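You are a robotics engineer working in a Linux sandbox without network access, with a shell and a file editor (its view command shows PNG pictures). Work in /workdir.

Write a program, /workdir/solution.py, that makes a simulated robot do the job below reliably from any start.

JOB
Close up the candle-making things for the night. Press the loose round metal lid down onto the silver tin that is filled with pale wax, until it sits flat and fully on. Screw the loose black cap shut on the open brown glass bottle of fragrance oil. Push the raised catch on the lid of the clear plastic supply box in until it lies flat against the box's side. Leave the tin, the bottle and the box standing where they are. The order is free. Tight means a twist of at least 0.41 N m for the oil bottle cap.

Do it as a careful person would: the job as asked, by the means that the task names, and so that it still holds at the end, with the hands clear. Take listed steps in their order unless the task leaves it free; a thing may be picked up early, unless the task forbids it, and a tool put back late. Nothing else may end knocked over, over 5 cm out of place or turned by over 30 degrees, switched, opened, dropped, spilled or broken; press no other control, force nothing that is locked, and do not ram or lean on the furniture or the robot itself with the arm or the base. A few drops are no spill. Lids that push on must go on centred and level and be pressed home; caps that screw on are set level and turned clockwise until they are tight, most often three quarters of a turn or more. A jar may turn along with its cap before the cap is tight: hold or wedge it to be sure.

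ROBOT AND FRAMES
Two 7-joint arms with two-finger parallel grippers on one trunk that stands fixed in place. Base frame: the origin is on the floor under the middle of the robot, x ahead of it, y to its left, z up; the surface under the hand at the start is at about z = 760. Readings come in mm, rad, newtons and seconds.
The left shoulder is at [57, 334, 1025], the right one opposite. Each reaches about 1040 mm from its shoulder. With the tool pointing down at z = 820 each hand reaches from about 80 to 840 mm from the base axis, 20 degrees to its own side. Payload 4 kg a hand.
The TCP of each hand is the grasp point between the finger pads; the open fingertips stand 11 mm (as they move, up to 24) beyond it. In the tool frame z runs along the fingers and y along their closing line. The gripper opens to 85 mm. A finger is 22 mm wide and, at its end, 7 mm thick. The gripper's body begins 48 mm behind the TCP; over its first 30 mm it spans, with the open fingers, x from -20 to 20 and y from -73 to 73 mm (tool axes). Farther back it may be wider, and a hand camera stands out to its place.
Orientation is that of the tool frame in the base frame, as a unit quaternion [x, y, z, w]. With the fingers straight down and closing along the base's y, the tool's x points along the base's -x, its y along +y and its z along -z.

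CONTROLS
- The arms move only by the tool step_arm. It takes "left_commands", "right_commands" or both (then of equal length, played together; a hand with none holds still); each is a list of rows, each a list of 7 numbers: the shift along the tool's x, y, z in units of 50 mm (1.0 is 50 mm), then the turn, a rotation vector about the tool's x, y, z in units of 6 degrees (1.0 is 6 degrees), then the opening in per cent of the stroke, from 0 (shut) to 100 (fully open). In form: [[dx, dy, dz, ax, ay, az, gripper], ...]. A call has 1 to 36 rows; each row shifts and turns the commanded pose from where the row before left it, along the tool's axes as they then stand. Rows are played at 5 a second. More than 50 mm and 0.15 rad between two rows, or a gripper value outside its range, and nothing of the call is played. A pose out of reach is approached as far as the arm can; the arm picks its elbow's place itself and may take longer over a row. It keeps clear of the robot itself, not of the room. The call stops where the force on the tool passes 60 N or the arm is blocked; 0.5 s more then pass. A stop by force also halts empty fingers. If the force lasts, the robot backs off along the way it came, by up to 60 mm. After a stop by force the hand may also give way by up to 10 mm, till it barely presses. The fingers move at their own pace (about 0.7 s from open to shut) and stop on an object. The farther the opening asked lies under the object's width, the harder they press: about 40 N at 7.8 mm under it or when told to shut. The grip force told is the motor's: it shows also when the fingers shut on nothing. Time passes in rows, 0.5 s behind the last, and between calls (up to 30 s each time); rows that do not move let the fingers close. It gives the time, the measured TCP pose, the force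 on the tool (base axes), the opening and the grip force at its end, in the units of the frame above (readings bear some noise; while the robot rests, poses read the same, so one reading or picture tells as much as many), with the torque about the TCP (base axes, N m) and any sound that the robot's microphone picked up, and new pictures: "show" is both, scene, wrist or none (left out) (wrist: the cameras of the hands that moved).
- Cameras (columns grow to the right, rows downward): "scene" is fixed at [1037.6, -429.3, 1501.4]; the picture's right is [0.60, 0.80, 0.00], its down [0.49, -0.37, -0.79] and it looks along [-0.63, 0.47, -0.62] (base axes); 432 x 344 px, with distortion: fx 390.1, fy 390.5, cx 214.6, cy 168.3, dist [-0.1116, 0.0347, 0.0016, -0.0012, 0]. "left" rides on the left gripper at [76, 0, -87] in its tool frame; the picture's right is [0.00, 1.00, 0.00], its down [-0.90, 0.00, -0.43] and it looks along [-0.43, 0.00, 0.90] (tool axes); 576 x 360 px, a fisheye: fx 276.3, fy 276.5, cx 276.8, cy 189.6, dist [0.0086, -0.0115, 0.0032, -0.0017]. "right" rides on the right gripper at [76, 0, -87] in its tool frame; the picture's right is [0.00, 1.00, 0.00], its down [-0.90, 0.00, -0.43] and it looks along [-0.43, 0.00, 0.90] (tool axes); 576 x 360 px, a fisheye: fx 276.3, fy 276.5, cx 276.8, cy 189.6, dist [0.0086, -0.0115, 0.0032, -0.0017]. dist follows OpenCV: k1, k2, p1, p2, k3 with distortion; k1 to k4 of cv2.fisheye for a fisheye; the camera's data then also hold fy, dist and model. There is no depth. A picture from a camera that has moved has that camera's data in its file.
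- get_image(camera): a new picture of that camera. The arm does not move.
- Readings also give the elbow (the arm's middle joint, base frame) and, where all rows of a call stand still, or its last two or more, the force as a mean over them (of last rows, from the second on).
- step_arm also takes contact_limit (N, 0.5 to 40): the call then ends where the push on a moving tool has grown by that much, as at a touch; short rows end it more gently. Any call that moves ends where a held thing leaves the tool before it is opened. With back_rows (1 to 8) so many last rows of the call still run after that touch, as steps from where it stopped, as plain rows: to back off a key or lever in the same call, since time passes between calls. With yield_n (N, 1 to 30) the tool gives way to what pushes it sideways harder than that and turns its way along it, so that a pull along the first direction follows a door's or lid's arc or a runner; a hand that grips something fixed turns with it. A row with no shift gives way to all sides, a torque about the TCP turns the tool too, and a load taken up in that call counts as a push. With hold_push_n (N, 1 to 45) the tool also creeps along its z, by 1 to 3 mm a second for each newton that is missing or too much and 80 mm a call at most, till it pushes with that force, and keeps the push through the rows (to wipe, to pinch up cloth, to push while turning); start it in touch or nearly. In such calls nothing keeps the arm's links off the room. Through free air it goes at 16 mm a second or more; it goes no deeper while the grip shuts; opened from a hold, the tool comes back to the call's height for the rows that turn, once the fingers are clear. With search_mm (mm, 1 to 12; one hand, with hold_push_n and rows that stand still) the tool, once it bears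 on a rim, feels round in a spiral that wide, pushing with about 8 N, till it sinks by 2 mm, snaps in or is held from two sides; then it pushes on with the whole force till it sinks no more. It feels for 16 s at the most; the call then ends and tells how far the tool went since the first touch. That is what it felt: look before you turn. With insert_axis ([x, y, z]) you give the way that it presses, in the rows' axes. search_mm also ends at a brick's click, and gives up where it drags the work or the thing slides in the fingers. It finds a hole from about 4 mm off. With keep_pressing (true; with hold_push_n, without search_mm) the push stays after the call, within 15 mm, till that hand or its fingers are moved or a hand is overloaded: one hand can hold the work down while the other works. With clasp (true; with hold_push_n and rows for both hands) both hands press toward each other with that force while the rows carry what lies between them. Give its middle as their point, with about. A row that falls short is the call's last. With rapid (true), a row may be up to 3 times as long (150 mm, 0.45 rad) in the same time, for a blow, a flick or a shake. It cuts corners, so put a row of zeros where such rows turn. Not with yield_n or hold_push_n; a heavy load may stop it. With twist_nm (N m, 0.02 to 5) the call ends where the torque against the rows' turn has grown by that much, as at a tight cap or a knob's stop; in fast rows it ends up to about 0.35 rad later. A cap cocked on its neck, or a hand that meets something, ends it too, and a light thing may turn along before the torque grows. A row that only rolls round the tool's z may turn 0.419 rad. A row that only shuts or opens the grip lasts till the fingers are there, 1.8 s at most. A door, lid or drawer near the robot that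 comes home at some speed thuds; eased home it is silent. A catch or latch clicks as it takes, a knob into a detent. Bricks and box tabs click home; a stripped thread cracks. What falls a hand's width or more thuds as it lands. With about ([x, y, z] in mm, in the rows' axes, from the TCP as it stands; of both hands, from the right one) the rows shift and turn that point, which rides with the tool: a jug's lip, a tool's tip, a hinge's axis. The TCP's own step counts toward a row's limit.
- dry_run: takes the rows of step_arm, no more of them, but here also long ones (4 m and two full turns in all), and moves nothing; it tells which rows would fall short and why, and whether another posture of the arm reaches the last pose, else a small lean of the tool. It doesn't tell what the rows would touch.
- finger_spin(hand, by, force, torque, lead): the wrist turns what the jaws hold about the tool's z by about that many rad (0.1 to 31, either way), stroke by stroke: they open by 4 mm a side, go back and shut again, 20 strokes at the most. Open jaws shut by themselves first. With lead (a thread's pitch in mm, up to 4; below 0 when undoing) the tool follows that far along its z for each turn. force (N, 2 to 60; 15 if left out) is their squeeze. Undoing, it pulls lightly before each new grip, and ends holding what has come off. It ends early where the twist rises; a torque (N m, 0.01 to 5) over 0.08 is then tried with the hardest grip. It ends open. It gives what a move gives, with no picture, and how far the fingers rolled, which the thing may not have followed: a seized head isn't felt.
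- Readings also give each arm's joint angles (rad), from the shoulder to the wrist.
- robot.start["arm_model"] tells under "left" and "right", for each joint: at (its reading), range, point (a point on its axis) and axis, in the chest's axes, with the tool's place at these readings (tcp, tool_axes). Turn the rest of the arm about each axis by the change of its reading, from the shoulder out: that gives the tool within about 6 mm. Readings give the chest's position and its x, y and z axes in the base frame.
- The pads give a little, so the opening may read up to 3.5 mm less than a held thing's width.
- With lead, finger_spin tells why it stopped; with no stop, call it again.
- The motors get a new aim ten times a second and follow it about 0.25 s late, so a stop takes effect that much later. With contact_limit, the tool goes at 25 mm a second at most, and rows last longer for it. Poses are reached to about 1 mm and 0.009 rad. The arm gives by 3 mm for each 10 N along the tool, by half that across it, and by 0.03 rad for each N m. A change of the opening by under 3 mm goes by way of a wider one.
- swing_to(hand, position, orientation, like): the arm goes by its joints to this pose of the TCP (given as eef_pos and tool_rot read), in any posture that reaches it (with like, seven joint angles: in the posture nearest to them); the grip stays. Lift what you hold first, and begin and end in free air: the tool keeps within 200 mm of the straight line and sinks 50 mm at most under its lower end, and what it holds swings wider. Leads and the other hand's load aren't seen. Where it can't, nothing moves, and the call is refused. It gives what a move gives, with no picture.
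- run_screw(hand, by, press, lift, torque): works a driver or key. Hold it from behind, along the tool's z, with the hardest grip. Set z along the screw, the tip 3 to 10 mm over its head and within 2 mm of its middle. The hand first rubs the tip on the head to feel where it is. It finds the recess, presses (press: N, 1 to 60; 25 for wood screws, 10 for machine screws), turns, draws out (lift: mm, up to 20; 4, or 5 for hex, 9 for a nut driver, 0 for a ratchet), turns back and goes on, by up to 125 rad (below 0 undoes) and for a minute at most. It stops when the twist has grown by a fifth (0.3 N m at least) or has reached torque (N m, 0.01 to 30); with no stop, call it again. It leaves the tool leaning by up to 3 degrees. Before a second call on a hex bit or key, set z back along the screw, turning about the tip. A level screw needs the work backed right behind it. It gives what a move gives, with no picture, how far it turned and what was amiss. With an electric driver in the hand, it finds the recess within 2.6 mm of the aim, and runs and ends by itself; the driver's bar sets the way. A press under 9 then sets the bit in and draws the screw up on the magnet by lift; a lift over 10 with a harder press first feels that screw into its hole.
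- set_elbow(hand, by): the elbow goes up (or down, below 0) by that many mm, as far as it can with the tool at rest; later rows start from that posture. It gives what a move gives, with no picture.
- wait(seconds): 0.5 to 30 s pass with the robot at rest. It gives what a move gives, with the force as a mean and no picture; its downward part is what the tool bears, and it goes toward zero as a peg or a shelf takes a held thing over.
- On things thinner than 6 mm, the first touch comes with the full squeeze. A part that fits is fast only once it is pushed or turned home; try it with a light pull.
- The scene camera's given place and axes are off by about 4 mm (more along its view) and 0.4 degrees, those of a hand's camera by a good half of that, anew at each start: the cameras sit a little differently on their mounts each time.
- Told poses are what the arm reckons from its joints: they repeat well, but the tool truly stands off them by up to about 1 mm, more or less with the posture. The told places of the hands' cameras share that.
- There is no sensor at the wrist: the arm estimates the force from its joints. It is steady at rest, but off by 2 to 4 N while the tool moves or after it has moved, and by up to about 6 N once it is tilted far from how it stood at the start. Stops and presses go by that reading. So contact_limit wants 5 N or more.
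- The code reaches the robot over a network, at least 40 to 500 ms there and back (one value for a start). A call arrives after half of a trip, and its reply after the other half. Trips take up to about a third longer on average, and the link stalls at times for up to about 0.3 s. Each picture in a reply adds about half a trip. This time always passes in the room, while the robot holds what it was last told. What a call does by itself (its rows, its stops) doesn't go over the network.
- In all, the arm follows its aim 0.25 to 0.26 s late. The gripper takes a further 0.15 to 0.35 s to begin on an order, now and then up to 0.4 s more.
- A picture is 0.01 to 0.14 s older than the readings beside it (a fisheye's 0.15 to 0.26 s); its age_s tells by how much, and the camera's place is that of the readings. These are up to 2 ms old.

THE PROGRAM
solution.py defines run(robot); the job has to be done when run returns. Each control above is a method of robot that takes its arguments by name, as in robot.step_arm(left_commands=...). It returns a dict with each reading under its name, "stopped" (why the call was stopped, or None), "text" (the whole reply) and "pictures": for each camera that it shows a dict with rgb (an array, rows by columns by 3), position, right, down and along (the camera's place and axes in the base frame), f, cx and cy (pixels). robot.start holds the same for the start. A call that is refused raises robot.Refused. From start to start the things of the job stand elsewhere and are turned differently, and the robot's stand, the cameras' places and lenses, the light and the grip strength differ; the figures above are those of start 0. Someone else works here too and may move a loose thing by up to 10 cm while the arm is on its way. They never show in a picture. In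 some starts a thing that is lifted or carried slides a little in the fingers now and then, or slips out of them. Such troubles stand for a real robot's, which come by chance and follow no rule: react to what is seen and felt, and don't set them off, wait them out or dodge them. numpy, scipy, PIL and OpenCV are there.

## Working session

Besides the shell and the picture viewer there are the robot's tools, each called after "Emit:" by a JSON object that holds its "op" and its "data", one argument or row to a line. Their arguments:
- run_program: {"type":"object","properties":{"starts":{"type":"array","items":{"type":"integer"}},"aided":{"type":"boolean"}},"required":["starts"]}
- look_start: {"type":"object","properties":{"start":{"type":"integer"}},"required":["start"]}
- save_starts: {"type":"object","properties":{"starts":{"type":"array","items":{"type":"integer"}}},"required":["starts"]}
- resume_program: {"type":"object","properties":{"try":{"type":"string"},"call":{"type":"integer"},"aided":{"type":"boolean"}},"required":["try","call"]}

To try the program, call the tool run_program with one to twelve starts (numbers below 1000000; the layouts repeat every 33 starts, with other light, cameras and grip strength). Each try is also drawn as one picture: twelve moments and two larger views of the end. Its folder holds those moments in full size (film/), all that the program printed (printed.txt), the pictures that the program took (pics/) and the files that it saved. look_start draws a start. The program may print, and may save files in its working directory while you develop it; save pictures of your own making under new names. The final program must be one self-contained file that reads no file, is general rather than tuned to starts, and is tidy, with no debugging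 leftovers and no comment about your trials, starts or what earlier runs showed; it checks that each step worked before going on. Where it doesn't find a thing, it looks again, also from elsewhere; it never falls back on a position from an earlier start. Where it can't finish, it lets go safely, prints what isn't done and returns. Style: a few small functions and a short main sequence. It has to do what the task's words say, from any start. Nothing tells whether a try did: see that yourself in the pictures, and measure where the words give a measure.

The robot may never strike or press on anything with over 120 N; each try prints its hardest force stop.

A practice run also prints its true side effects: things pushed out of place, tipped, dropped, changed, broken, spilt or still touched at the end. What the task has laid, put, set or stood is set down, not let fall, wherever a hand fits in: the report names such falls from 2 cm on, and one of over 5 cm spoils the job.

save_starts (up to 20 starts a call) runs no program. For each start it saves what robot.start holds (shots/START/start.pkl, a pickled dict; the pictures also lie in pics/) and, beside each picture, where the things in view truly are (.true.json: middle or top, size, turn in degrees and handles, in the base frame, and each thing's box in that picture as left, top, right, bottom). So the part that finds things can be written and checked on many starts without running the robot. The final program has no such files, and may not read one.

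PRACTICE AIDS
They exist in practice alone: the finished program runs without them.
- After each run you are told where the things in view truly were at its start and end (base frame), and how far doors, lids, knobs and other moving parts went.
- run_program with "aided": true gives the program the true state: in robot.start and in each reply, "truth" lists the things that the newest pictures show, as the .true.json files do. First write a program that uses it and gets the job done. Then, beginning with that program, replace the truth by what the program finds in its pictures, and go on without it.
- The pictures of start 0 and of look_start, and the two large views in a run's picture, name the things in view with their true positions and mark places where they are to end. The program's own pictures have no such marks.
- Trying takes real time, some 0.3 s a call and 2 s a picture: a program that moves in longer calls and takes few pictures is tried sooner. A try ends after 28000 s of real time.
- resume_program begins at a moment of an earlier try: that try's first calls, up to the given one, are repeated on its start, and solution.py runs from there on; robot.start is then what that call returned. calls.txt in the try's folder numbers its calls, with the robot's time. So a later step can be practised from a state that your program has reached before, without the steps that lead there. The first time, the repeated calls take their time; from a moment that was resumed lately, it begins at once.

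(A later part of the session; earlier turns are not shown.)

Emit:
{"op": "run_program", "data": {
  "starts": [212,213,214,215,216,217,218,219,220,221,222,223]
}}

```text
start 212: the program ran to its end; ended at 539 s after 348 calls; force stops 0; side effects: scent bottle was pushed out of place; picture: runs/066_start212/film.png
truly, at the start (base frame, mm): lavender tin candle middle [582.0, 300.0, 782.0], turned -151.0 degrees; fragrance oil bottle middle [795.0, 12.0, 800.0], turned -55.0 degrees; supply box catch middle [648.0, -220.0, 813.0], turned to 80.0 degrees (shut 0.0, open 80.0); tin lid middle [630.0, 200.0, 766.0], turned -90.0 degrees; oil bottle cap middle [630.0, 30.0, 766.0], turned -90.0 degrees; long tealight wick middle [688.0, -148.0, 810.0], turned -90.0 degrees; dye bottle middle [687.0, -200.0, 805.0], turned -178.0 degrees; dye bottle cap middle [687.0, -217.0, 805.0], turned -178.0 degrees; supply box lid middle [719.0, -220.0, 829.0], turned to -0.0 degrees (shut 0.0, open 115.0); dye bottle cap middle [684.0, -172.0, 774.0], turned 172.0 degrees; dye bottle middle [688.0, -272.0, 805.0], turned -176.0 degrees; dye bottle middle [677.0, -216.0, 774.0], turned -178.0 degrees; dye bottle middle [687.0, -155.0, 774.0], turned 172.0 degrees; dye bottle cap middle [677.0, -233.0, 774.0], turned -178.0 degrees; dye bottle middle [729.0, -181.0, 805.0], turned 12.0 degrees; dye bottle cap middle [689.0, -289.0, 805.0], turned -176.0 degrees
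truly, at the end (base frame, mm): lavender tin candle middle [644.0, 325.0, 782.0], turned -150.0 degrees; fragrance oil bottle middle [632.0, 31.0, 800.0], turned -60.0 degrees; supply box catch middle [658.0, -222.0, 804.0], turned to -0.0 degrees (shut 0.0, open 80.0); tin lid middle [644.0, 325.0, 800.0], turned -89.0 degrees; dye bottle cap middle [693.0, -290.0, 805.0], turned -175.0 degrees; dye bottle middle [692.0, -273.0, 805.0], turned -175.0 degrees; dye bottle cap middle [691.0, -218.0, 805.0], turned -176.0 degrees; dye bottle cap middle [685.0, -295.0, 774.0], turned 4.0 degrees; dye bottle middle [683.0, -278.0, 774.0], turned 4.0 degrees; supply box lid middle [723.0, -220.0, 829.0], turned to -0.0 degrees (shut 0.0, open 115.0); dye bottle middle [690.0, -201.0, 805.0], turned -176.0 degrees; dye bottle cap middle [681.0, -234.0, 774.0], turned -176.0 degrees; long tealight wick middle [726.0, -260.0, 810.0], turned -88.0 degrees; dye bottle middle [680.0, -217.0, 774.0], turned -176.0 degrees; dye bottle cap middle [712.0, -298.0, 774.0], turned 3.0 degrees; dye bottle middle [711.0, -281.0, 774.0], turned 3.0 degrees
truly, parts that move: supply box catch turns from 0 (shut) to 80 (open) degrees: 80 at the start, -0 to 80 on the way, -0 at the end; supply box lid turns from 0 (shut) to 115 (open) degrees: -0 at the start, -0 to -0 on the way, -0 at the end
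Done with pressing the lid on the tin: all round it stands 0.1 to 0.2 mm over its seat
Trouble with screwing the cap on the bottle: the oil bottle is not where it seemed to be
Done with pushing in the box's catch: it lies flat
Done with screwing the cap on the bottle: it resists with 0.66 N m

start 213: the program ran to its end; ended at 469 s after 292 calls; force stops 0; side effects: none; picture: runs/066_start213/film.png
truly, at the start (base frame, mm): lavender tin candle middle [724.0, 134.0, 782.0], turned -177.0 degrees; fragrance oil bottle middle [693.0, 45.0, 800.0], turned 167.0 degrees; supply box catch middle [648.0, -270.0, 813.0], turned to 80.0 degrees (shut 0.0, open 80.0); dye bottle middle [687.0, -250.0, 805.0], turned -178.0 degrees; tin lid middle [630.0, 150.0, 766.0], turned -90.0 degrees; dye bottle cap middle [687.0, -267.0, 805.0], turned -178.0 degrees; supply box lid middle [719.0, -270.0, 829.0], turned to -0.0 degrees (shut 0.0, open 115.0); long tealight wick middle [688.0, -198.0, 810.0], turned -90.0 degrees; dye bottle middle [688.0, -322.0, 805.0], turned -176.0 degrees; dye bottle cap middle [689.0, -339.0, 805.0], turned -176.0 degrees; dye bottle middle [677.0, -266.0, 774.0], turned -178.0 degrees; dye bottle cap middle [677.0, -283.0, 774.0], turned -178.0 degrees; dye bottle cap middle [684.0, -222.0, 774.0], turned 172.0 degrees; dye bottle middle [729.0, -231.0, 805.0], turned 12.0 degrees; dye bottle middle [687.0, -205.0, 774.0], turned 172.0 degrees; dye bottle cap middle [732.0, -248.0, 805.0], turned 12.0 degrees
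truly, at the end (base frame, mm): lavender tin candle middle [728.0, 130.0, 782.0], turned -176.0 degrees; fragrance oil bottle middle [694.0, 45.0, 800.0], turned 158.0 degrees; supply box catch middle [657.0, -272.0, 804.0], turned to -0.0 degrees (shut 0.0, open 80.0); dye bottle middle [692.0, -323.0, 805.0], turned -175.0 degrees; dye bottle cap middle [693.0, -340.0, 805.0], turned -175.0 degrees; dye bottle cap middle [691.0, -268.0, 805.0], turned -177.0 degrees; dye bottle middle [690.0, -251.0, 805.0], turned -177.0 degrees; supply box lid middle [723.0, -271.0, 829.0], turned to -0.0 degrees (shut 0.0, open 115.0); dye bottle middle [683.0, -328.0, 774.0], turned 4.0 degrees; dye bottle cap middle [681.0, -284.0, 774.0], turned -177.0 degrees; dye bottle cap middle [684.0, -345.0, 774.0], turned 4.0 degrees; dye bottle middle [680.0, -267.0, 774.0], turned -177.0 degrees; long tealight wick middle [691.0, -199.0, 810.0], turned -89.0 degrees; long tealight wick middle [726.0, -311.0, 810.0], turned -89.0 degrees; lift-out tray middle [724.0, -271.0, 804.0], turned -89.0 degrees; dye bottle cap middle [687.0, -224.0, 774.0], turned 173.0 degrees
truly, parts that move: supply box catch turns from 0 (shut) to 80 (open) degrees: 80 at the start, -0 to 80 on the way, -0 at the end; supply box lid turns from 0 (shut) to 115 (open) degrees: -0 at the start, -0 to -0 on the way, -0 at the end
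Done with pressing the lid on the tin: all round it stands -0.1 to 0.1 mm over its seat
Done with screwing the cap on the bottle: it resists with 0.65 N m
Done with pushing in the box's catch: it lies flat

start 214: the program ran to its end; ended at 462 s after 309 calls; force stops 0; side effects: none; picture: runs/066_start214/film.png
truly, at the start (base frame, mm): lavender tin candle middle [688.0, 236.0, 782.0], turned -177.0 degrees; fragrance oil bottle middle [834.0, -122.0, 800.0], turned 16.0 degrees; supply box catch middle [698.0, -270.0, 813.0], turned to 80.0 degrees (shut 0.0, open 80.0); dye bottle middle [737.0, -250.0, 805.0], turned -178.0 degrees; dye bottle cap middle [737.0, -267.0, 805.0], turned -178.0 degrees; dye bottle middle [738.0, -322.0, 805.0], turned -176.0 degrees; supply box lid middle [769.0, -270.0, 829.0], turned to -0.0 degrees (shut 0.0, open 115.0); long tealight wick middle [738.0, -198.0, 810.0], turned -90.0 degrees; dye bottle cap middle [739.0, -339.0, 805.0], turned -176.0 degrees; dye bottle middle [727.0, -266.0, 774.0], turned -178.0 degrees; dye bottle middle [729.0, -327.0, 774.0], turned 3.0 degrees; dye bottle cap middle [734.0, -222.0, 774.0], turned 172.0 degrees; dye bottle cap middle [730.0, -344.0, 774.0], turned 3.0 degrees; dye bottle middle [737.0, -205.0, 774.0], turned 172.0 degrees; lift-out tray middle [770.0, -270.0, 804.0], turned -90.0 degrees; dye bottle middle [779.0, -231.0, 805.0], turned 12.0 degrees
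truly, at the end (base frame, mm): lavender tin candle middle [693.0, 235.0, 782.0], turned -176.0 degrees; fragrance oil bottle middle [836.0, -122.0, 800.0], turned 18.0 degrees; supply box catch middle [708.0, -272.0, 804.0], turned to -0.0 degrees (shut 0.0, open 80.0); tin lid middle [693.0, 235.0, 800.0], turned -146.0 degrees; dye bottle middle [743.0, -322.0, 805.0], turned -175.0 degrees; dye bottle cap middle [745.0, -340.0, 805.0], turned -175.0 degrees; dye bottle cap middle [742.0, -268.0, 805.0], turned -176.0 degrees; dye bottle middle [741.0, -251.0, 805.0], turned -176.0 degrees; supply box lid middle [774.0, -270.0, 829.0], turned to -0.0 degrees (shut 0.0, open 115.0); dye bottle middle [735.0, -328.0, 774.0], turned 4.0 degrees; dye bottle cap middle [736.0, -345.0, 774.0], turned 4.0 degrees; dye bottle middle [731.0, -267.0, 774.0], turned -177.0 degrees; long tealight wick middle [740.0, -199.0, 810.0], turned -88.0 degrees; long tealight wick middle [777.0, -310.0, 810.0], turned -89.0 degrees; dye bottle cap middle [738.0, -223.0, 774.0], turned 174.0 degrees; lift-out tray middle [774.0, -270.0, 804.0], turned -88.0 degrees
truly, parts that move: supply box catch turns from 0 (shut) to 80 (open) degrees: 80 at the start, -0 to 80 on the way, -0 at the end; supply box lid turns from 0 (shut) to 115 (open) degrees: -0 at the start, -0 to -0 on the way, -0 at the end
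Done with pressing the lid on the tin: all round it stands 0.2 to 0.4 mm over its seat
Done with screwing the cap on the bottle: it resists with 0.58 N m
Done with pushing in the box's catch: it lies flat

start 215: the program ran to its end; ended at 453 s after 288 calls; force stops 0; side effects: none; picture: runs/066_start215/film.png
truly, at the start (base frame, mm): lavender tin candle middle [776.0, 194.0, 782.0], turned 174.0 degrees; fragrance oil bottle middle [722.0, 57.0, 800.0], turned -97.0 degrees; supply box catch middle [648.0, -220.0, 813.0], turned to 80.0 degrees (shut 0.0, open 80.0); tin lid middle [630.0, 200.0, 766.0], turned -90.0 degrees; dye bottle middle [687.0, -200.0, 805.0], turned -178.0 degrees; dye bottle cap middle [687.0, -217.0, 805.0], turned -178.0 degrees; long tealight wick middle [688.0, -148.0, 810.0], turned -90.0 degrees; supply box lid middle [719.0, -220.0, 829.0], turned to -0.0 degrees (shut 0.0, open 115.0); dye bottle middle [688.0, -272.0, 805.0], turned -176.0 degrees; dye bottle cap middle [689.0, -289.0, 805.0], turned -176.0 degrees; oil bottle cap middle [630.0, 30.0, 766.0], turned -90.0 degrees; dye bottle middle [677.0, -216.0, 774.0], turned -178.0 degrees; dye bottle middle [687.0, -155.0, 774.0], turned 172.0 degrees; dye bottle middle [729.0, -181.0, 805.0], turned 12.0 degrees; dye bottle middle [679.0, -277.0, 774.0], turned 3.0 degrees; dye bottle cap middle [732.0, -198.0, 805.0], turned 12.0 degrees
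truly, at the end (base frame, mm): lavender tin candle middle [787.0, 190.0, 782.0], turned 173.0 degrees; fragrance oil bottle middle [722.0, 58.0, 800.0], turned -96.0 degrees; supply box catch middle [658.0, -222.0, 804.0], turned to -0.0 degrees (shut 0.0, open 80.0); dye bottle cap middle [694.0, -290.0, 805.0], turned -175.0 degrees; dye bottle middle [692.0, -273.0, 805.0], turned -175.0 degrees; dye bottle cap middle [691.0, -218.0, 805.0], turned -177.0 degrees; dye bottle cap middle [685.0, -295.0, 774.0], turned 4.0 degrees; dye bottle middle [684.0, -278.0, 774.0], turned 4.0 degrees; supply box lid middle [723.0, -220.0, 829.0], turned to -0.0 degrees (shut 0.0, open 115.0); dye bottle middle [690.0, -201.0, 805.0], turned -177.0 degrees; dye bottle cap middle [681.0, -234.0, 774.0], turned -177.0 degrees; long tealight wick middle [727.0, -260.0, 810.0], turned -89.0 degrees; dye bottle middle [680.0, -217.0, 774.0], turned -177.0 degrees; dye bottle cap middle [713.0, -298.0, 774.0], turned 3.0 degrees; lift-out tray middle [724.0, -220.0, 804.0], turned -89.0 degrees; long tealight wick middle [690.0, -149.0, 810.0], turned -89.0 degrees
truly, parts that move: supply box catch turns from 0 (shut) to 80 (open) degrees: 80 at the start, -0 to 80 on the way, -0 at the end; supply box lid turns from 0 (shut) to 115 (open) degrees: -0 at the start, -0 to -0 on the way, -0 at the end
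Done with pressing the lid on the tin: all round it stands 0.1 to 0.2 mm over its seat
Done with screwing the cap on the bottle: it resists with 0.61 N m
Done with pushing in the box's catch: it lies flat

start 216: the program ran to its end; ended at 516 s after 288 calls; force stops 0; side effects: none; picture: runs/066_start216/film.png
truly, at the start (base frame, mm): lavender tin candle middle [619.0, 248.0, 782.0], turned -111.0 degrees; fragrance oil bottle middle [607.0, 74.0, 800.0], turned 124.0 degrees; supply box catch middle [648.0, -270.0, 813.0], turned to 80.0 degrees (shut 0.0, open 80.0); tin lid middle [630.0, 150.0, 766.0], turned -90.0 degrees; long tealight wick middle [688.0, -198.0, 810.0], turned -90.0 degrees; dye bottle middle [687.0, -250.0, 805.0], turned -178.0 degrees; dye bottle cap middle [687.0, -267.0, 805.0], turned -178.0 degrees; supply box lid middle [719.0, -270.0, 829.0], turned to -0.0 degrees (shut 0.0, open 115.0); oil bottle cap middle [630.0, -20.0, 766.0], turned -90.0 degrees; dye bottle cap middle [684.0, -222.0, 774.0], turned 172.0 degrees; dye bottle middle [688.0, -322.0, 805.0], turned -176.0 degrees; dye bottle middle [687.0, -205.0, 774.0], turned 172.0 degrees; dye bottle middle [677.0, -266.0, 774.0], turned -178.0 degrees; dye bottle cap middle [677.0, -283.0, 774.0], turned -178.0 degrees; dye bottle middle [729.0, -231.0, 805.0], turned 12.0 degrees; dye bottle cap middle [689.0, -339.0, 805.0], turned -176.0 degrees
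truly, at the end (base frame, mm): lavender tin candle middle [623.0, 247.0, 782.0], turned -109.0 degrees; fragrance oil bottle middle [606.0, 74.0, 800.0], turned 124.0 degrees; supply box catch middle [657.0, -272.0, 804.0], turned to -0.0 degrees (shut 0.0, open 80.0); tin lid middle [623.0, 247.0, 800.0], turned -19.0 degrees; dye bottle middle [691.0, -323.0, 805.0], turned -176.0 degrees; dye bottle cap middle [693.0, -340.0, 805.0], turned -176.0 degrees; dye bottle cap middle [691.0, -268.0, 805.0], turned -177.0 degrees; dye bottle middle [690.0, -251.0, 805.0], turned -177.0 degrees; supply box lid middle [723.0, -271.0, 829.0], turned to -0.0 degrees (shut 0.0, open 115.0); dye bottle middle [683.0, -328.0, 774.0], turned 4.0 degrees; dye bottle cap middle [681.0, -284.0, 774.0], turned -177.0 degrees; dye bottle cap middle [684.0, -345.0, 774.0], turned 4.0 degrees; dye bottle middle [680.0, -267.0, 774.0], turned -177.0 degrees; long tealight wick middle [691.0, -199.0, 810.0], turned -89.0 degrees; oil bottle cap middle [606.0, 74.0, 837.0], turned -82.0 degrees; long tealight wick middle [726.0, -311.0, 810.0], turned -89.0 degrees
truly, parts that move: supply box catch turns from 0 (shut) to 80 (open) degrees: 80 at the start, -0 to 80 on the way, -0 at the end; supply box lid turns from 0 (shut) to 115 (open) degrees: -0 at the start, -0 to -0 on the way, -0 at the end
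Done with pressing the lid on the tin: all round it stands 0.6 to 0.8 mm over its seat
Done with screwing the cap on the bottle: it resists with 0.51 N m
Done with pushing in the box's catch: it lies flat

start 217: the program ran to its end; ended at 572 s after 287 calls; force stops 0; side effects: none; picture: runs/066_start217/film.png
truly, at the start (base frame, mm): lavender tin candle middle [790.0, 66.0, 782.0], turned -4.0 degrees; fragrance oil bottle middle [760.0, -89.0, 800.0], turned -17.0 degrees; supply box catch middle [698.0, -270.0, 813.0], turned to 80.0 degrees (shut 0.0, open 80.0); dye bottle middle [737.0, -249.0, 805.0], turned -178.0 degrees; dye bottle cap middle [737.0, -267.0, 805.0], turned -178.0 degrees; long tealight wick middle [738.0, -198.0, 810.0], turned -90.0 degrees; dye bottle middle [738.0, -321.0, 805.0], turned -176.0 degrees; supply box lid middle [769.0, -270.0, 829.0], turned to -0.0 degrees (shut 0.0, open 115.0); dye bottle middle [727.0, -265.0, 774.0], turned -178.0 degrees; dye bottle cap middle [739.0, -339.0, 805.0], turned -176.0 degrees; dye bottle cap middle [727.0, -283.0, 774.0], turned -178.0 degrees; dye bottle cap middle [734.0, -222.0, 774.0], turned 172.0 degrees; dye bottle middle [737.0, -205.0, 774.0], turned 172.0 degrees; dye bottle middle [729.0, -326.0, 774.0], turned 3.0 degrees; dye bottle middle [779.0, -231.0, 805.0], turned 12.0 degrees; dye bottle cap middle [730.0, -344.0, 774.0], turned 3.0 degrees
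truly, at the end (base frame, mm): lavender tin candle middle [804.0, 61.0, 782.0], turned -2.0 degrees; fragrance oil bottle middle [760.0, -94.0, 800.0], turned -16.0 degrees; supply box catch middle [709.0, -272.0, 804.0], turned to -0.0 degrees (shut 0.0, open 80.0); dye bottle middle [744.0, -322.0, 805.0], turned -174.0 degrees; dye bottle cap middle [745.0, -339.0, 805.0], turned -174.0 degrees; dye bottle cap middle [742.0, -267.0, 805.0], turned -176.0 degrees; dye bottle middle [741.0, -250.0, 805.0], turned -176.0 degrees; supply box lid middle [774.0, -270.0, 829.0], turned to -0.0 degrees (shut 0.0, open 115.0); dye bottle middle [735.0, -328.0, 774.0], turned 5.0 degrees; dye bottle cap middle [732.0, -284.0, 774.0], turned -176.0 degrees; dye bottle cap middle [737.0, -345.0, 774.0], turned 5.0 degrees; dye bottle middle [731.0, -267.0, 774.0], turned -176.0 degrees; long tealight wick middle [740.0, -199.0, 810.0], turned -88.0 degrees; long tealight wick middle [778.0, -309.0, 810.0], turned -88.0 degrees; dye bottle cap middle [738.0, -223.0, 774.0], turned 174.0 degrees; lift-out tray middle [775.0, -270.0, 804.0], turned -88.0 degrees
truly, parts that move: supply box catch turns from 0 (shut) to 80 (open) degrees: 80 at the start, -0 to 80 on the way, -0 at the end; supply box lid turns from 0 (shut) to 115 (open) degrees: -0 at the start, -0 to -0 on the way, -0 at the end
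Done with pressing the lid on the tin: all round it stands -0.0 to 0.4 mm over its seat
Done with screwing the cap on the bottle: it resists with 0.65 N m
Done with pushing in the box's catch: it lies flat

start 218: the program ran to its end; ended at 465 s after 295 calls; force stops 0; side effects: none; picture: runs/066_start218/film.png
truly, at the start (base frame, mm): lavender tin candle middle [716.0, 150.0, 782.0], turned -167.0 degrees; fragrance oil bottle middle [627.0, -65.0, 800.0], turned -10.0 degrees; supply box catch middle [698.0, -170.0, 813.0], turned to 80.0 degrees (shut 0.0, open 80.0); tin lid middle [680.0, 250.0, 766.0], turned -90.0 degrees; oil bottle cap middle [680.0, 80.0, 766.0], turned -90.0 degrees; dye bottle middle [737.0, -150.0, 805.0], turned -178.0 degrees; dye bottle cap middle [737.0, -167.0, 805.0], turned -178.0 degrees; dye bottle middle [738.0, -222.0, 805.0], turned -176.0 degrees; long tealight wick middle [738.0, -98.0, 810.0], turned -90.0 degrees; supply box lid middle [769.0, -170.0, 829.0], turned to -0.0 degrees (shut 0.0, open 115.0); dye bottle cap middle [739.0, -239.0, 805.0], turned -176.0 degrees; dye bottle middle [727.0, -166.0, 774.0], turned -178.0 degrees; dye bottle cap middle [727.0, -183.0, 774.0], turned -178.0 degrees; dye bottle cap middle [734.0, -122.0, 774.0], turned 172.0 degrees; dye bottle middle [729.0, -227.0, 774.0], turned 3.0 degrees; dye bottle middle [737.0, -105.0, 774.0], turned 172.0 degrees
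truly, at the end (base frame, mm): lavender tin candle middle [723.0, 148.0, 782.0], turned -167.0 degrees; fragrance oil bottle middle [625.0, -66.0, 800.0], turned -22.0 degrees; supply box catch middle [710.0, -172.0, 804.0], turned to -0.0 degrees (shut 0.0, open 80.0); oil bottle cap middle [625.0, -66.0, 837.0], turned -111.0 degrees; dye bottle cap middle [746.0, -240.0, 805.0], turned -175.0 degrees; dye bottle middle [745.0, -223.0, 805.0], turned -175.0 degrees; dye bottle cap middle [738.0, -245.0, 774.0], turned 4.0 degrees; tin lid middle [723.0, 148.0, 800.0], turned -77.0 degrees; dye bottle middle [737.0, -228.0, 774.0], turned 4.0 degrees; dye bottle cap middle [743.0, -168.0, 805.0], turned -177.0 degrees; dye bottle cap middle [734.0, -184.0, 774.0], turned -177.0 degrees; supply box lid middle [775.0, -171.0, 829.0], turned to -0.0 degrees (shut 0.0, open 115.0); dye bottle middle [742.0, -151.0, 805.0], turned -177.0 degrees; dye bottle cap middle [765.0, -249.0, 774.0], turned 3.0 degrees; long tealight wick middle [779.0, -211.0, 810.0], turned -89.0 degrees; dye bottle middle [733.0, -167.0, 774.0], turned -177.0 degrees
truly, parts that move: supply box catch turns from 0 (shut) to 80 (open) degrees: 80 at the start, -0 to 80 on the way, -0 at the end; supply box lid turns from 0 (shut) to 115 (open) degrees: -0 at the start, -0 to -0 on the way, -0 at the end
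Done with pressing the lid on the tin: all round it stands -0.0 to 0.3 mm over its seat
Done with screwing the cap on the bottle: it resists with 0.61 N m
Done with pushing in the box's catch: it lies flat

start 219: the program ran to its end; ended at 509 s after 293 calls; force stops 0; side effects: none; picture: runs/066_start219/film.png
truly, at the start (base frame, mm): lavender tin candle middle [715.0, 297.0, 782.0], turned -98.0 degrees; fragrance oil bottle middle [758.0, 95.0, 800.0], turned -133.0 degrees; supply box catch middle [648.0, -220.0, 813.0], turned to 80.0 degrees (shut 0.0, open 80.0); tin lid middle [630.0, 200.0, 766.0], turned -90.0 degrees; dye bottle middle [687.0, -200.0, 805.0], turned -178.0 degrees; dye bottle cap middle [687.0, -217.0, 805.0], turned -178.0 degrees; long tealight wick middle [688.0, -148.0, 810.0], turned -90.0 degrees; dye bottle middle [688.0, -272.0, 805.0], turned -176.0 degrees; supply box lid middle [719.0, -220.0, 829.0], turned to -0.0 degrees (shut 0.0, open 115.0); dye bottle cap middle [689.0, -289.0, 805.0], turned -176.0 degrees; dye bottle middle [677.0, -216.0, 774.0], turned -178.0 degrees; dye bottle cap middle [677.0, -233.0, 774.0], turned -178.0 degrees; oil bottle cap middle [630.0, 30.0, 766.0], turned -90.0 degrees; dye bottle cap middle [684.0, -172.0, 774.0], turned 172.0 degrees; dye bottle middle [687.0, -155.0, 774.0], turned 172.0 degrees; dye bottle middle [679.0, -277.0, 774.0], turned 3.0 degrees
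truly, at the end (base frame, mm): lavender tin candle middle [723.0, 297.0, 782.0], turned -99.0 degrees; fragrance oil bottle middle [757.0, 95.0, 800.0], turned -135.0 degrees; supply box catch middle [657.0, -222.0, 804.0], turned to -0.0 degrees (shut 0.0, open 80.0); dye bottle cap middle [694.0, -289.0, 805.0], turned -174.0 degrees; dye bottle middle [693.0, -272.0, 805.0], turned -174.0 degrees; dye bottle cap middle [691.0, -218.0, 805.0], turned -176.0 degrees; dye bottle cap middle [686.0, -295.0, 774.0], turned 5.0 degrees; dye bottle middle [684.0, -278.0, 774.0], turned 5.0 degrees; supply box lid middle [723.0, -220.0, 829.0], turned to -0.0 degrees (shut 0.0, open 115.0); dye bottle middle [690.0, -200.0, 805.0], turned -176.0 degrees; tin lid middle [723.0, 297.0, 800.0], turned -69.0 degrees; dye bottle cap middle [681.0, -234.0, 774.0], turned -176.0 degrees; long tealight wick middle [726.0, -260.0, 810.0], turned -88.0 degrees; dye bottle middle [680.0, -217.0, 774.0], turned -176.0 degrees; dye bottle cap middle [713.0, -298.0, 774.0], turned 4.0 degrees; dye bottle middle [712.0, -281.0, 774.0], turned 4.0 degrees
truly, parts that move: supply box catch turns from 0 (shut) to 80 (open) degrees: 80 at the start, -0 to 80 on the way, -0 at the end; supply box lid turns from 0 (shut) to 115 (open) degrees: -0 at the start, -0 to -0 on the way, -0 at the end
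Done with pressing the lid on the tin: all round it stands -0.2 to 0.1 mm over its seat
Done with screwing the cap on the bottle: it resists with 0.59 N m
Done with pushing in the box's catch: it lies flat

start 220: the program ran to its end; ended at 513 s after 293 calls; force stops 0; side effects: none; picture: runs/066_start220/film.png
truly, at the start (base frame, mm): lavender tin candle middle [765.0, 165.0, 782.0], turned 130.0 degrees; fragrance oil bottle middle [573.0, -85.0, 800.0], turned 68.0 degrees; supply box catch middle [648.0, -170.0, 813.0], turned to 80.0 degrees (shut 0.0, open 80.0); dye bottle middle [688.0, -221.0, 805.0], turned -176.0 degrees; tin lid middle [630.0, 250.0, 766.0], turned -90.0 degrees; dye bottle cap middle [689.0, -239.0, 805.0], turned -176.0 degrees; dye bottle cap middle [687.0, -167.0, 805.0], turned -178.0 degrees; dye bottle middle [687.0, -149.0, 805.0], turned -178.0 degrees; supply box lid middle [719.0, -170.0, 829.0], turned to -0.0 degrees (shut 0.0, open 115.0); oil bottle cap middle [630.0, 80.0, 766.0], turned -90.0 degrees; dye bottle middle [679.0, -226.0, 774.0], turned 3.0 degrees; dye bottle middle [677.0, -165.0, 774.0], turned -178.0 degrees; dye bottle cap middle [680.0, -244.0, 774.0], turned 3.0 degrees; dye bottle cap middle [684.0, -122.0, 774.0], turned 172.0 degrees; lift-out tray middle [720.0, -170.0, 804.0], turned -90.0 degrees; dye bottle cap middle [732.0, -148.0, 805.0], turned 12.0 degrees
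truly, at the end (base frame, mm): lavender tin candle middle [774.0, 163.0, 782.0], turned 131.0 degrees; fragrance oil bottle middle [571.0, -83.0, 800.0], turned 58.0 degrees; supply box catch middle [657.0, -172.0, 804.0], turned to -0.0 degrees (shut 0.0, open 80.0); oil bottle cap middle [571.0, -83.0, 837.0], turned -112.0 degrees; dye bottle cap middle [693.0, -240.0, 805.0], turned -176.0 degrees; dye bottle middle [691.0, -223.0, 805.0], turned -176.0 degrees; dye bottle cap middle [684.0, -245.0, 774.0], turned 4.0 degrees; dye bottle middle [683.0, -228.0, 774.0], turned 4.0 degrees; dye bottle cap middle [691.0, -168.0, 805.0], turned -177.0 degrees; supply box lid middle [722.0, -171.0, 829.0], turned to -0.0 degrees (shut 0.0, open 115.0); dye bottle cap middle [711.0, -249.0, 774.0], turned 3.0 degrees; long tealight wick middle [726.0, -211.0, 810.0], turned -89.0 degrees; dye bottle cap middle [681.0, -184.0, 774.0], turned -177.0 degrees; dye bottle middle [690.0, -151.0, 805.0], turned -177.0 degrees; dye bottle middle [711.0, -232.0, 774.0], turned 3.0 degrees; dye bottle middle [680.0, -167.0, 774.0], turned -177.0 degrees
truly, parts that move: supply box catch turns from 0 (shut) to 80 (open) degrees: 80 at the start, -0 to 80 on the way, -0 at the end; supply box lid turns from 0 (shut) to 115 (open) degrees: -0 at the start, -0 to -0 on the way, -0 at the end
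Done with pressing the lid on the tin: all round it stands -0.1 to 0.1 mm over its seat
Done with screwing the cap on the bottle: it resists with 0.61 N m
Done with pushing in the box's catch: it lies flat

start 221: the program ran to its end; ended at 554 s after 294 calls; force stops 0; side effects: none; picture: runs/066_start221/film.png
truly, at the start (base frame, mm): lavender tin candle middle [719.0, 301.0, 782.0], turned -178.0 degrees; fragrance oil bottle middle [735.0, 138.0, 800.0], turned -4.0 degrees; supply box catch middle [648.0, -170.0, 813.0], turned to 80.0 degrees (shut 0.0, open 80.0); dye bottle middle [687.0, -150.0, 805.0], turned -178.0 degrees; dye bottle cap middle [687.0, -167.0, 805.0], turned -178.0 degrees; supply box lid middle [719.0, -170.0, 829.0], turned to -0.0 degrees (shut 0.0, open 115.0); long tealight wick middle [688.0, -98.0, 810.0], turned -90.0 degrees; dye bottle middle [688.0, -222.0, 805.0], turned -176.0 degrees; tin lid middle [630.0, 250.0, 766.0], turned -90.0 degrees; dye bottle cap middle [689.0, -239.0, 805.0], turned -176.0 degrees; dye bottle middle [677.0, -166.0, 774.0], turned -178.0 degrees; dye bottle cap middle [684.0, -122.0, 774.0], turned 172.0 degrees; dye bottle middle [679.0, -227.0, 774.0], turned 3.0 degrees; dye bottle middle [687.0, -105.0, 774.0], turned 172.0 degrees; dye bottle middle [729.0, -131.0, 805.0], turned 12.0 degrees; lift-out tray middle [720.0, -170.0, 804.0], turned -90.0 degrees
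truly, at the end (base frame, mm): lavender tin candle middle [723.0, 299.0, 782.0], turned -178.0 degrees; fragrance oil bottle middle [734.0, 136.0, 800.0], turned -25.0 degrees; supply box catch middle [657.0, -172.0, 804.0], turned to -0.0 degrees (shut 0.0, open 80.0); dye bottle cap middle [693.0, -240.0, 805.0], turned -176.0 degrees; dye bottle middle [692.0, -223.0, 805.0], turned -176.0 degrees; tin lid middle [723.0, 299.0, 800.0], turned -88.0 degrees; dye bottle cap middle [684.0, -245.0, 774.0], turned 4.0 degrees; dye bottle middle [683.0, -228.0, 774.0], turned 4.0 degrees; dye bottle cap middle [691.0, -168.0, 805.0], turned -178.0 degrees; supply box lid middle [723.0, -171.0, 829.0], turned to -0.0 degrees (shut 0.0, open 115.0); dye bottle cap middle [712.0, -249.0, 774.0], turned 3.0 degrees; long tealight wick middle [726.0, -211.0, 810.0], turned -89.0 degrees; dye bottle cap middle [681.0, -184.0, 774.0], turned -178.0 degrees; dye bottle middle [690.0, -151.0, 805.0], turned -178.0 degrees; dye bottle middle [711.0, -232.0, 774.0], turned 3.0 degrees; dye bottle middle [680.0, -167.0, 774.0], turned -178.0 degrees
truly, parts that move: supply box catch turns from 0 (shut) to 80 (open) degrees: 80 at the start, -0 to 80 on the way, -0 at the end; supply box lid turns from 0 (shut) to 115 (open) degrees: -0 at the start, -0 to -0 on the way, -0 at the end
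Done with pressing the lid on the tin: all round it stands -0.5 to -0.2 mm over its seat
Done with screwing the cap on the bottle: it resists with 0.71 N m
Done with pushing in the box's catch: it lies flat

start 222: the program ran to its end; ended at 477 s after 309 calls; force stops 0; side effects: none; picture: runs/066_start222/film.png
truly, at the start (base frame, mm): lavender tin candle middle [773.0, 334.0, 782.0], turned 115.0 degrees; fragrance oil bottle middle [682.0, 25.0, 800.0], turned 85.0 degrees; supply box catch middle [648.0, -170.0, 813.0], turned to 80.0 degrees (shut 0.0, open 80.0); tin lid middle [630.0, 250.0, 766.0], turned -90.0 degrees; dye bottle cap middle [687.0, -167.0, 805.0], turned -178.0 degrees; dye bottle middle [687.0, -150.0, 805.0], turned -178.0 degrees; dye bottle middle [688.0, -222.0, 805.0], turned -176.0 degrees; dye bottle cap middle [689.0, -239.0, 805.0], turned -176.0 degrees; supply box lid middle [719.0, -170.0, 829.0], turned to -0.0 degrees (shut 0.0, open 115.0); long tealight wick middle [688.0, -98.0, 810.0], turned -90.0 degrees; dye bottle middle [677.0, -166.0, 774.0], turned -178.0 degrees; dye bottle cap middle [677.0, -183.0, 774.0], turned -178.0 degrees; dye bottle middle [679.0, -227.0, 774.0], turned 3.0 degrees; dye bottle cap middle [680.0, -244.0, 774.0], turned 3.0 degrees; dye bottle cap middle [684.0, -122.0, 774.0], turned 172.0 degrees; long tealight wick middle [722.0, -210.0, 810.0], turned -90.0 degrees
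truly, at the end (base frame, mm): lavender tin candle middle [801.0, 430.0, 782.0], turned 116.0 degrees; fragrance oil bottle middle [680.0, 25.0, 800.0], turned 85.0 degrees; supply box catch middle [657.0, -172.0, 804.0], turned to -0.0 degrees (shut 0.0, open 80.0); dye bottle cap middle [693.0, -240.0, 805.0], turned -175.0 degrees; dye bottle middle [692.0, -223.0, 805.0], turned -175.0 degrees; dye bottle cap middle [684.0, -245.0, 774.0], turned 4.0 degrees; dye bottle middle [683.0, -228.0, 774.0], turned 4.0 degrees; dye bottle cap middle [691.0, -168.0, 805.0], turned -177.0 degrees; supply box lid middle [723.0, -171.0, 829.0], turned to -0.0 degrees (shut 0.0, open 115.0); dye bottle cap middle [712.0, -249.0, 774.0], turned 3.0 degrees; long tealight wick middle [726.0, -211.0, 810.0], turned -89.0 degrees; dye bottle cap middle [681.0, -184.0, 774.0], turned -177.0 degrees; dye bottle middle [690.0, -151.0, 805.0], turned -177.0 degrees; dye bottle middle [711.0, -231.0, 774.0], turned 3.0 degrees; dye bottle middle [680.0, -167.0, 774.0], turned -177.0 degrees; long tealight wick middle [754.0, -232.0, 810.0], turned -89.0 degrees
truly, parts that move: supply box catch turns from 0 (shut) to 80 (open) degrees: 80 at the start, -0 to 80 on the way, -0 at the end; supply box lid turns from 0 (shut) to 115 (open) degrees: -0 at the start, -0 to -0 on the way, -0 at the end; wax scale tare button slides from 0 (shut) to 2 (open) mm: -0 at the start, -0 to -0 on the way, -0 at the end
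Done with pressing the lid on the tin: all round it stands -0.3 to -0.1 mm over its seat
Done with screwing the cap on the bottle: it resists with 0.63 N m
Done with pushing in the box's catch: it lies flat

start 223: the program ran to its end; ended at 492 s after 281 calls; force stops 0; side effects: none; picture: runs/066_start223/film.png
truly, at the start (base frame, mm): lavender tin candle middle [730.0, 218.0, 782.0], turned -44.0 degrees; fragrance oil bottle middle [601.0, 117.0, 800.0], turned -102.0 degrees; supply box catch middle [648.0, -220.0, 813.0], turned to 80.0 degrees (shut 0.0, open 80.0); long tealight wick middle [688.0, -148.0, 810.0], turned -90.0 degrees; dye bottle middle [687.0, -200.0, 805.0], turned -178.0 degrees; dye bottle cap middle [687.0, -217.0, 805.0], turned -178.0 degrees; supply box lid middle [719.0, -220.0, 829.0], turned to -0.0 degrees (shut 0.0, open 115.0); dye bottle middle [688.0, -272.0, 805.0], turned -176.0 degrees; dye bottle middle [687.0, -155.0, 774.0], turned 172.0 degrees; dye bottle cap middle [684.0, -172.0, 774.0], turned 172.0 degrees; tin lid middle [630.0, 200.0, 766.0], turned -90.0 degrees; oil bottle cap middle [630.0, 30.0, 766.0], turned -90.0 degrees; dye bottle middle [677.0, -216.0, 774.0], turned -178.0 degrees; dye bottle middle [729.0, -181.0, 805.0], turned 12.0 degrees; dye bottle cap middle [689.0, -289.0, 805.0], turned -176.0 degrees; dye bottle cap middle [732.0, -198.0, 805.0], turned 12.0 degrees
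truly, at the end (base frame, mm): lavender tin candle middle [736.0, 219.0, 782.0], turned -44.0 degrees; fragrance oil bottle middle [600.0, 116.0, 800.0], turned -105.0 degrees; supply box catch middle [657.0, -222.0, 804.0], turned to -0.0 degrees (shut 0.0, open 80.0); oil bottle cap middle [600.0, 116.0, 837.0], turned -86.0 degrees; dye bottle cap middle [692.0, -290.0, 805.0], turned -176.0 degrees; dye bottle middle [691.0, -273.0, 805.0], turned -176.0 degrees; dye bottle cap middle [690.0, -218.0, 805.0], turned -178.0 degrees; dye bottle cap middle [683.0, -295.0, 774.0], turned 3.0 degrees; dye bottle middle [682.0, -278.0, 774.0], turned 3.0 degrees; supply box lid middle [722.0, -221.0, 829.0], turned to -0.0 degrees (shut 0.0, open 115.0); dye bottle middle [690.0, -201.0, 805.0], turned -178.0 degrees; dye bottle cap middle [680.0, -234.0, 774.0], turned -178.0 degrees; long tealight wick middle [725.0, -261.0, 810.0], turned -90.0 degrees; dye bottle middle [680.0, -217.0, 774.0], turned -178.0 degrees; dye bottle cap middle [711.0, -299.0, 774.0], turned 2.0 degrees; dye bottle middle [710.0, -282.0, 774.0], turned 2.0 degrees
truly, parts that move: supply box catch turns from 0 (shut) to 80 (open) degrees: 80 at the start, -0 to 80 on the way, -0 at the end; supply box lid turns from 0 (shut) to 115 (open) degrees: -0 at the start, -0 to -0 on the way, -0 at the end
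Done with pressing the lid on the tin: all round it stands -0.7 to -0.3 mm over its seat
Done with screwing the cap on the bottle: it resists with 0.64 N m
Done with pushing in the box's catch: it lies flat
```

```bash
cd /workdir; grep -v step_arm runs/066_start212/calls.txt | sed -n '18,50p' | tr '\n' ';'; ls runs/066_start212/pics | grep png | tr '\n' ' '
```

```text
36 63.3 s get_image;39 67.7 s get_image;54 89.0 s get_image;71 116.8 s get_image;74 120.2 s get_image;83 138.1 s get_image;106 179.3 s swing_to;108 181.9 s get_image;110 183.8 s get_image;112 186.3 s get_image;114 189.0 s get_image;116 190.9 s get_image;118 193.6 s get_image;120 200.1 s get_image;122 201.4 s get_image;132 216.9 s get_image;135 219.6 s get_image;141 229.5 s get_image;149 243.1 s swing_to;151 245.7 s get_image;153 247.8 s get_image;155 250.3 s get_image;157 253.1 s get_image;159 255.1 s get_image;161 257.8 s get_image;164 264.2 s get_image;180 298.3 s swing_to;184 303.3 s get_image;187 309.3 s swing_to;189 311.8 s get_image;191 313.8 s get_image;193 316.3 s get_image;195 319.1 s get_image;000_left.png 000_right.png 000_scene.png 006_left.png 008_left.png 011_left.png 013_right.png 015_right.png 018_right.png 021_left.png 024_left.png 028_left.png 030_left.png 033_left.png 035_left.png 038_right.png 040_right.png 042_right.png 045_left.png 048_left.png 067_left.png 088_left.png 091_left.png 102_left.png 132_left.png 135_left.png 137_left.png 139_right.png 141_right.png 144_right.png 146_left.png 148_left.png 160_left.png 163_left.png 170_left.png 181_left.png 183_left.png 185_left.png 188_right.png 190_right.png 192_right.png 195_right.png 218_right.png 223_left.png 225_left.png 228_left.png 230_right.png 232_right.png 234_right.png 236_left.png 238_left.png 241_left.png 243_left.png 245_right.png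 247_right.png 249_right.png 251_right.png 254_right.png 261_left.png 
```

View /workdir/runs/066_start212/film.png

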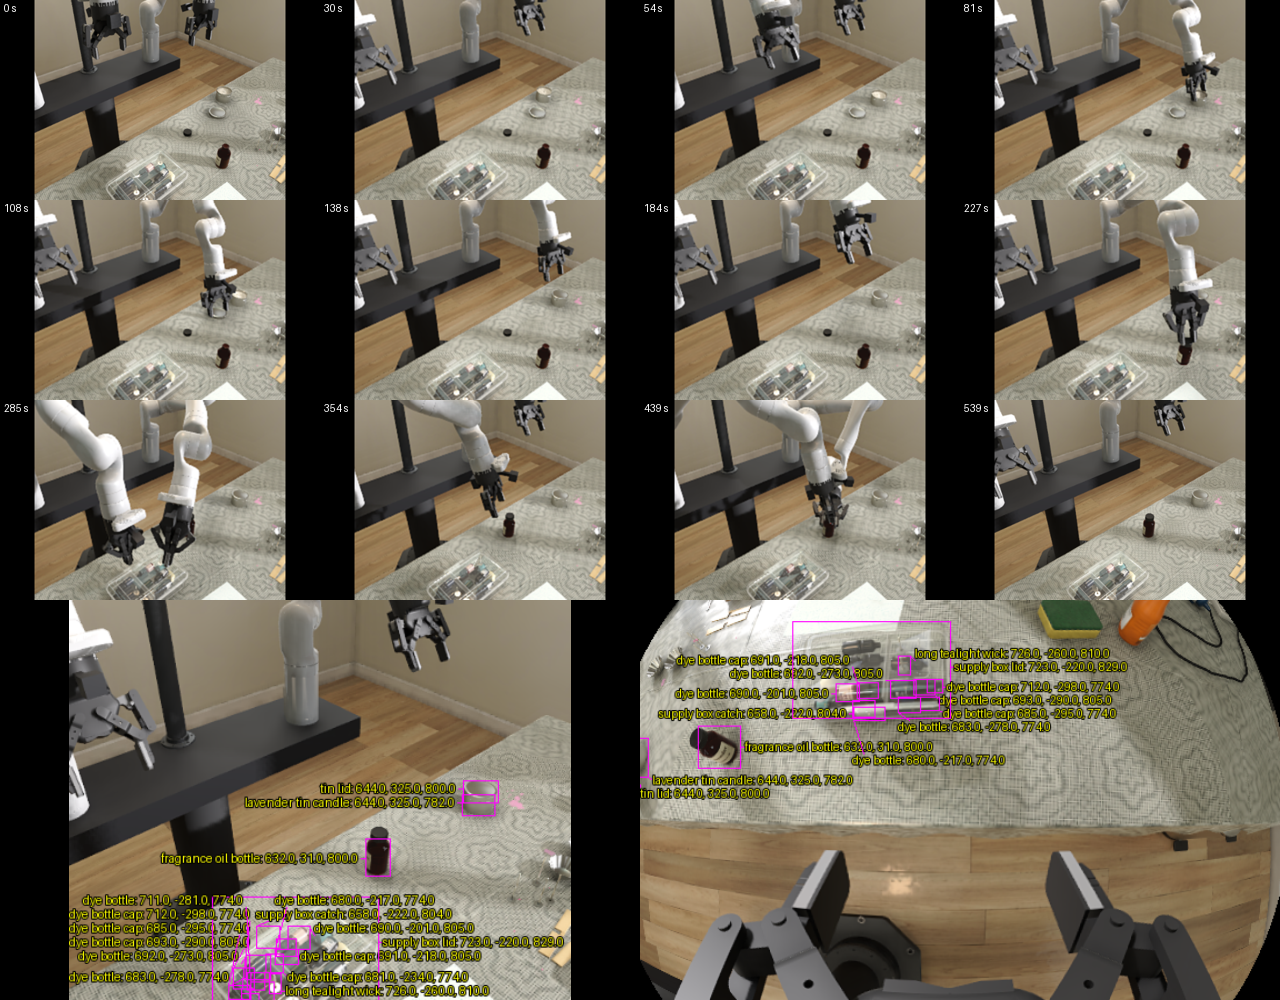

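```bash
cd /workdir; python3 - <<'EOF'
from PIL import Image
ims=[Image.open(f'runs/066_start212/pics/{n}_left.png').convert('RGB').crop((130,60,430,360)) for n in (148,160,163,170)]
S=Image.new('RGB',(1200,300))
for k,i in enumerate(ims): S.paste(i,(300*k,0))
S.save('dev/v.png')
EOF
sed -n 129,148p runs/066_start212/calls.txt | tr '\n' ';'; cat runs/0[345]*_start*/log.txt | grep -oE "\] sunk [0-9.-]+ \w+" | awk '{print $3}' | sort -n | tr '\n' ' '
```

```text
129 213.3 s step_arm;130 215.2 s step_arm;131 216.8 s step_arm;132 216.9 s get_image;133 218.4 s step_arm;134 219.5 s step_arm;135 219.6 s get_image;136 220.9 s step_arm;137 225.8 s step_arm;138 227.0 s step_arm;139 228.0 s step_arm;140 229.4 s step_arm;141 229.5 s get_image;142 231.3 s step_arm;143 233.8 s step_arm;144 235.2 s step_arm;145 236.5 s step_arm;146 238.1 s step_arm;147 239.5 s step_arm;148 242.0 s step_arm;-1.1 -1.0 -1.0 -1.0 -0.9 -0.9 -0.6 -0.6 -0.6 -0.5 -0.4 -0.4 -0.3 -0.2 -0.2 -0.1 0.1 0.2 0.3 0.3 0.4 0.7 0.8 0.9 1.0 1.0 1.0 1.1 1.1 5.3 5.3 5.4 5.6 5.7 5.7 5.7 5.7 5.7 5.8 5.8 5.9 5.9 5.9 6.0 6.1 6.2 6.2 6.2 6.2 6.3 6.3 6.4 6.4 6.5 6.5 6.5 6.5 6.5 6.7 6.8 6.8 8.7 9.1 9.2 11.0 
```

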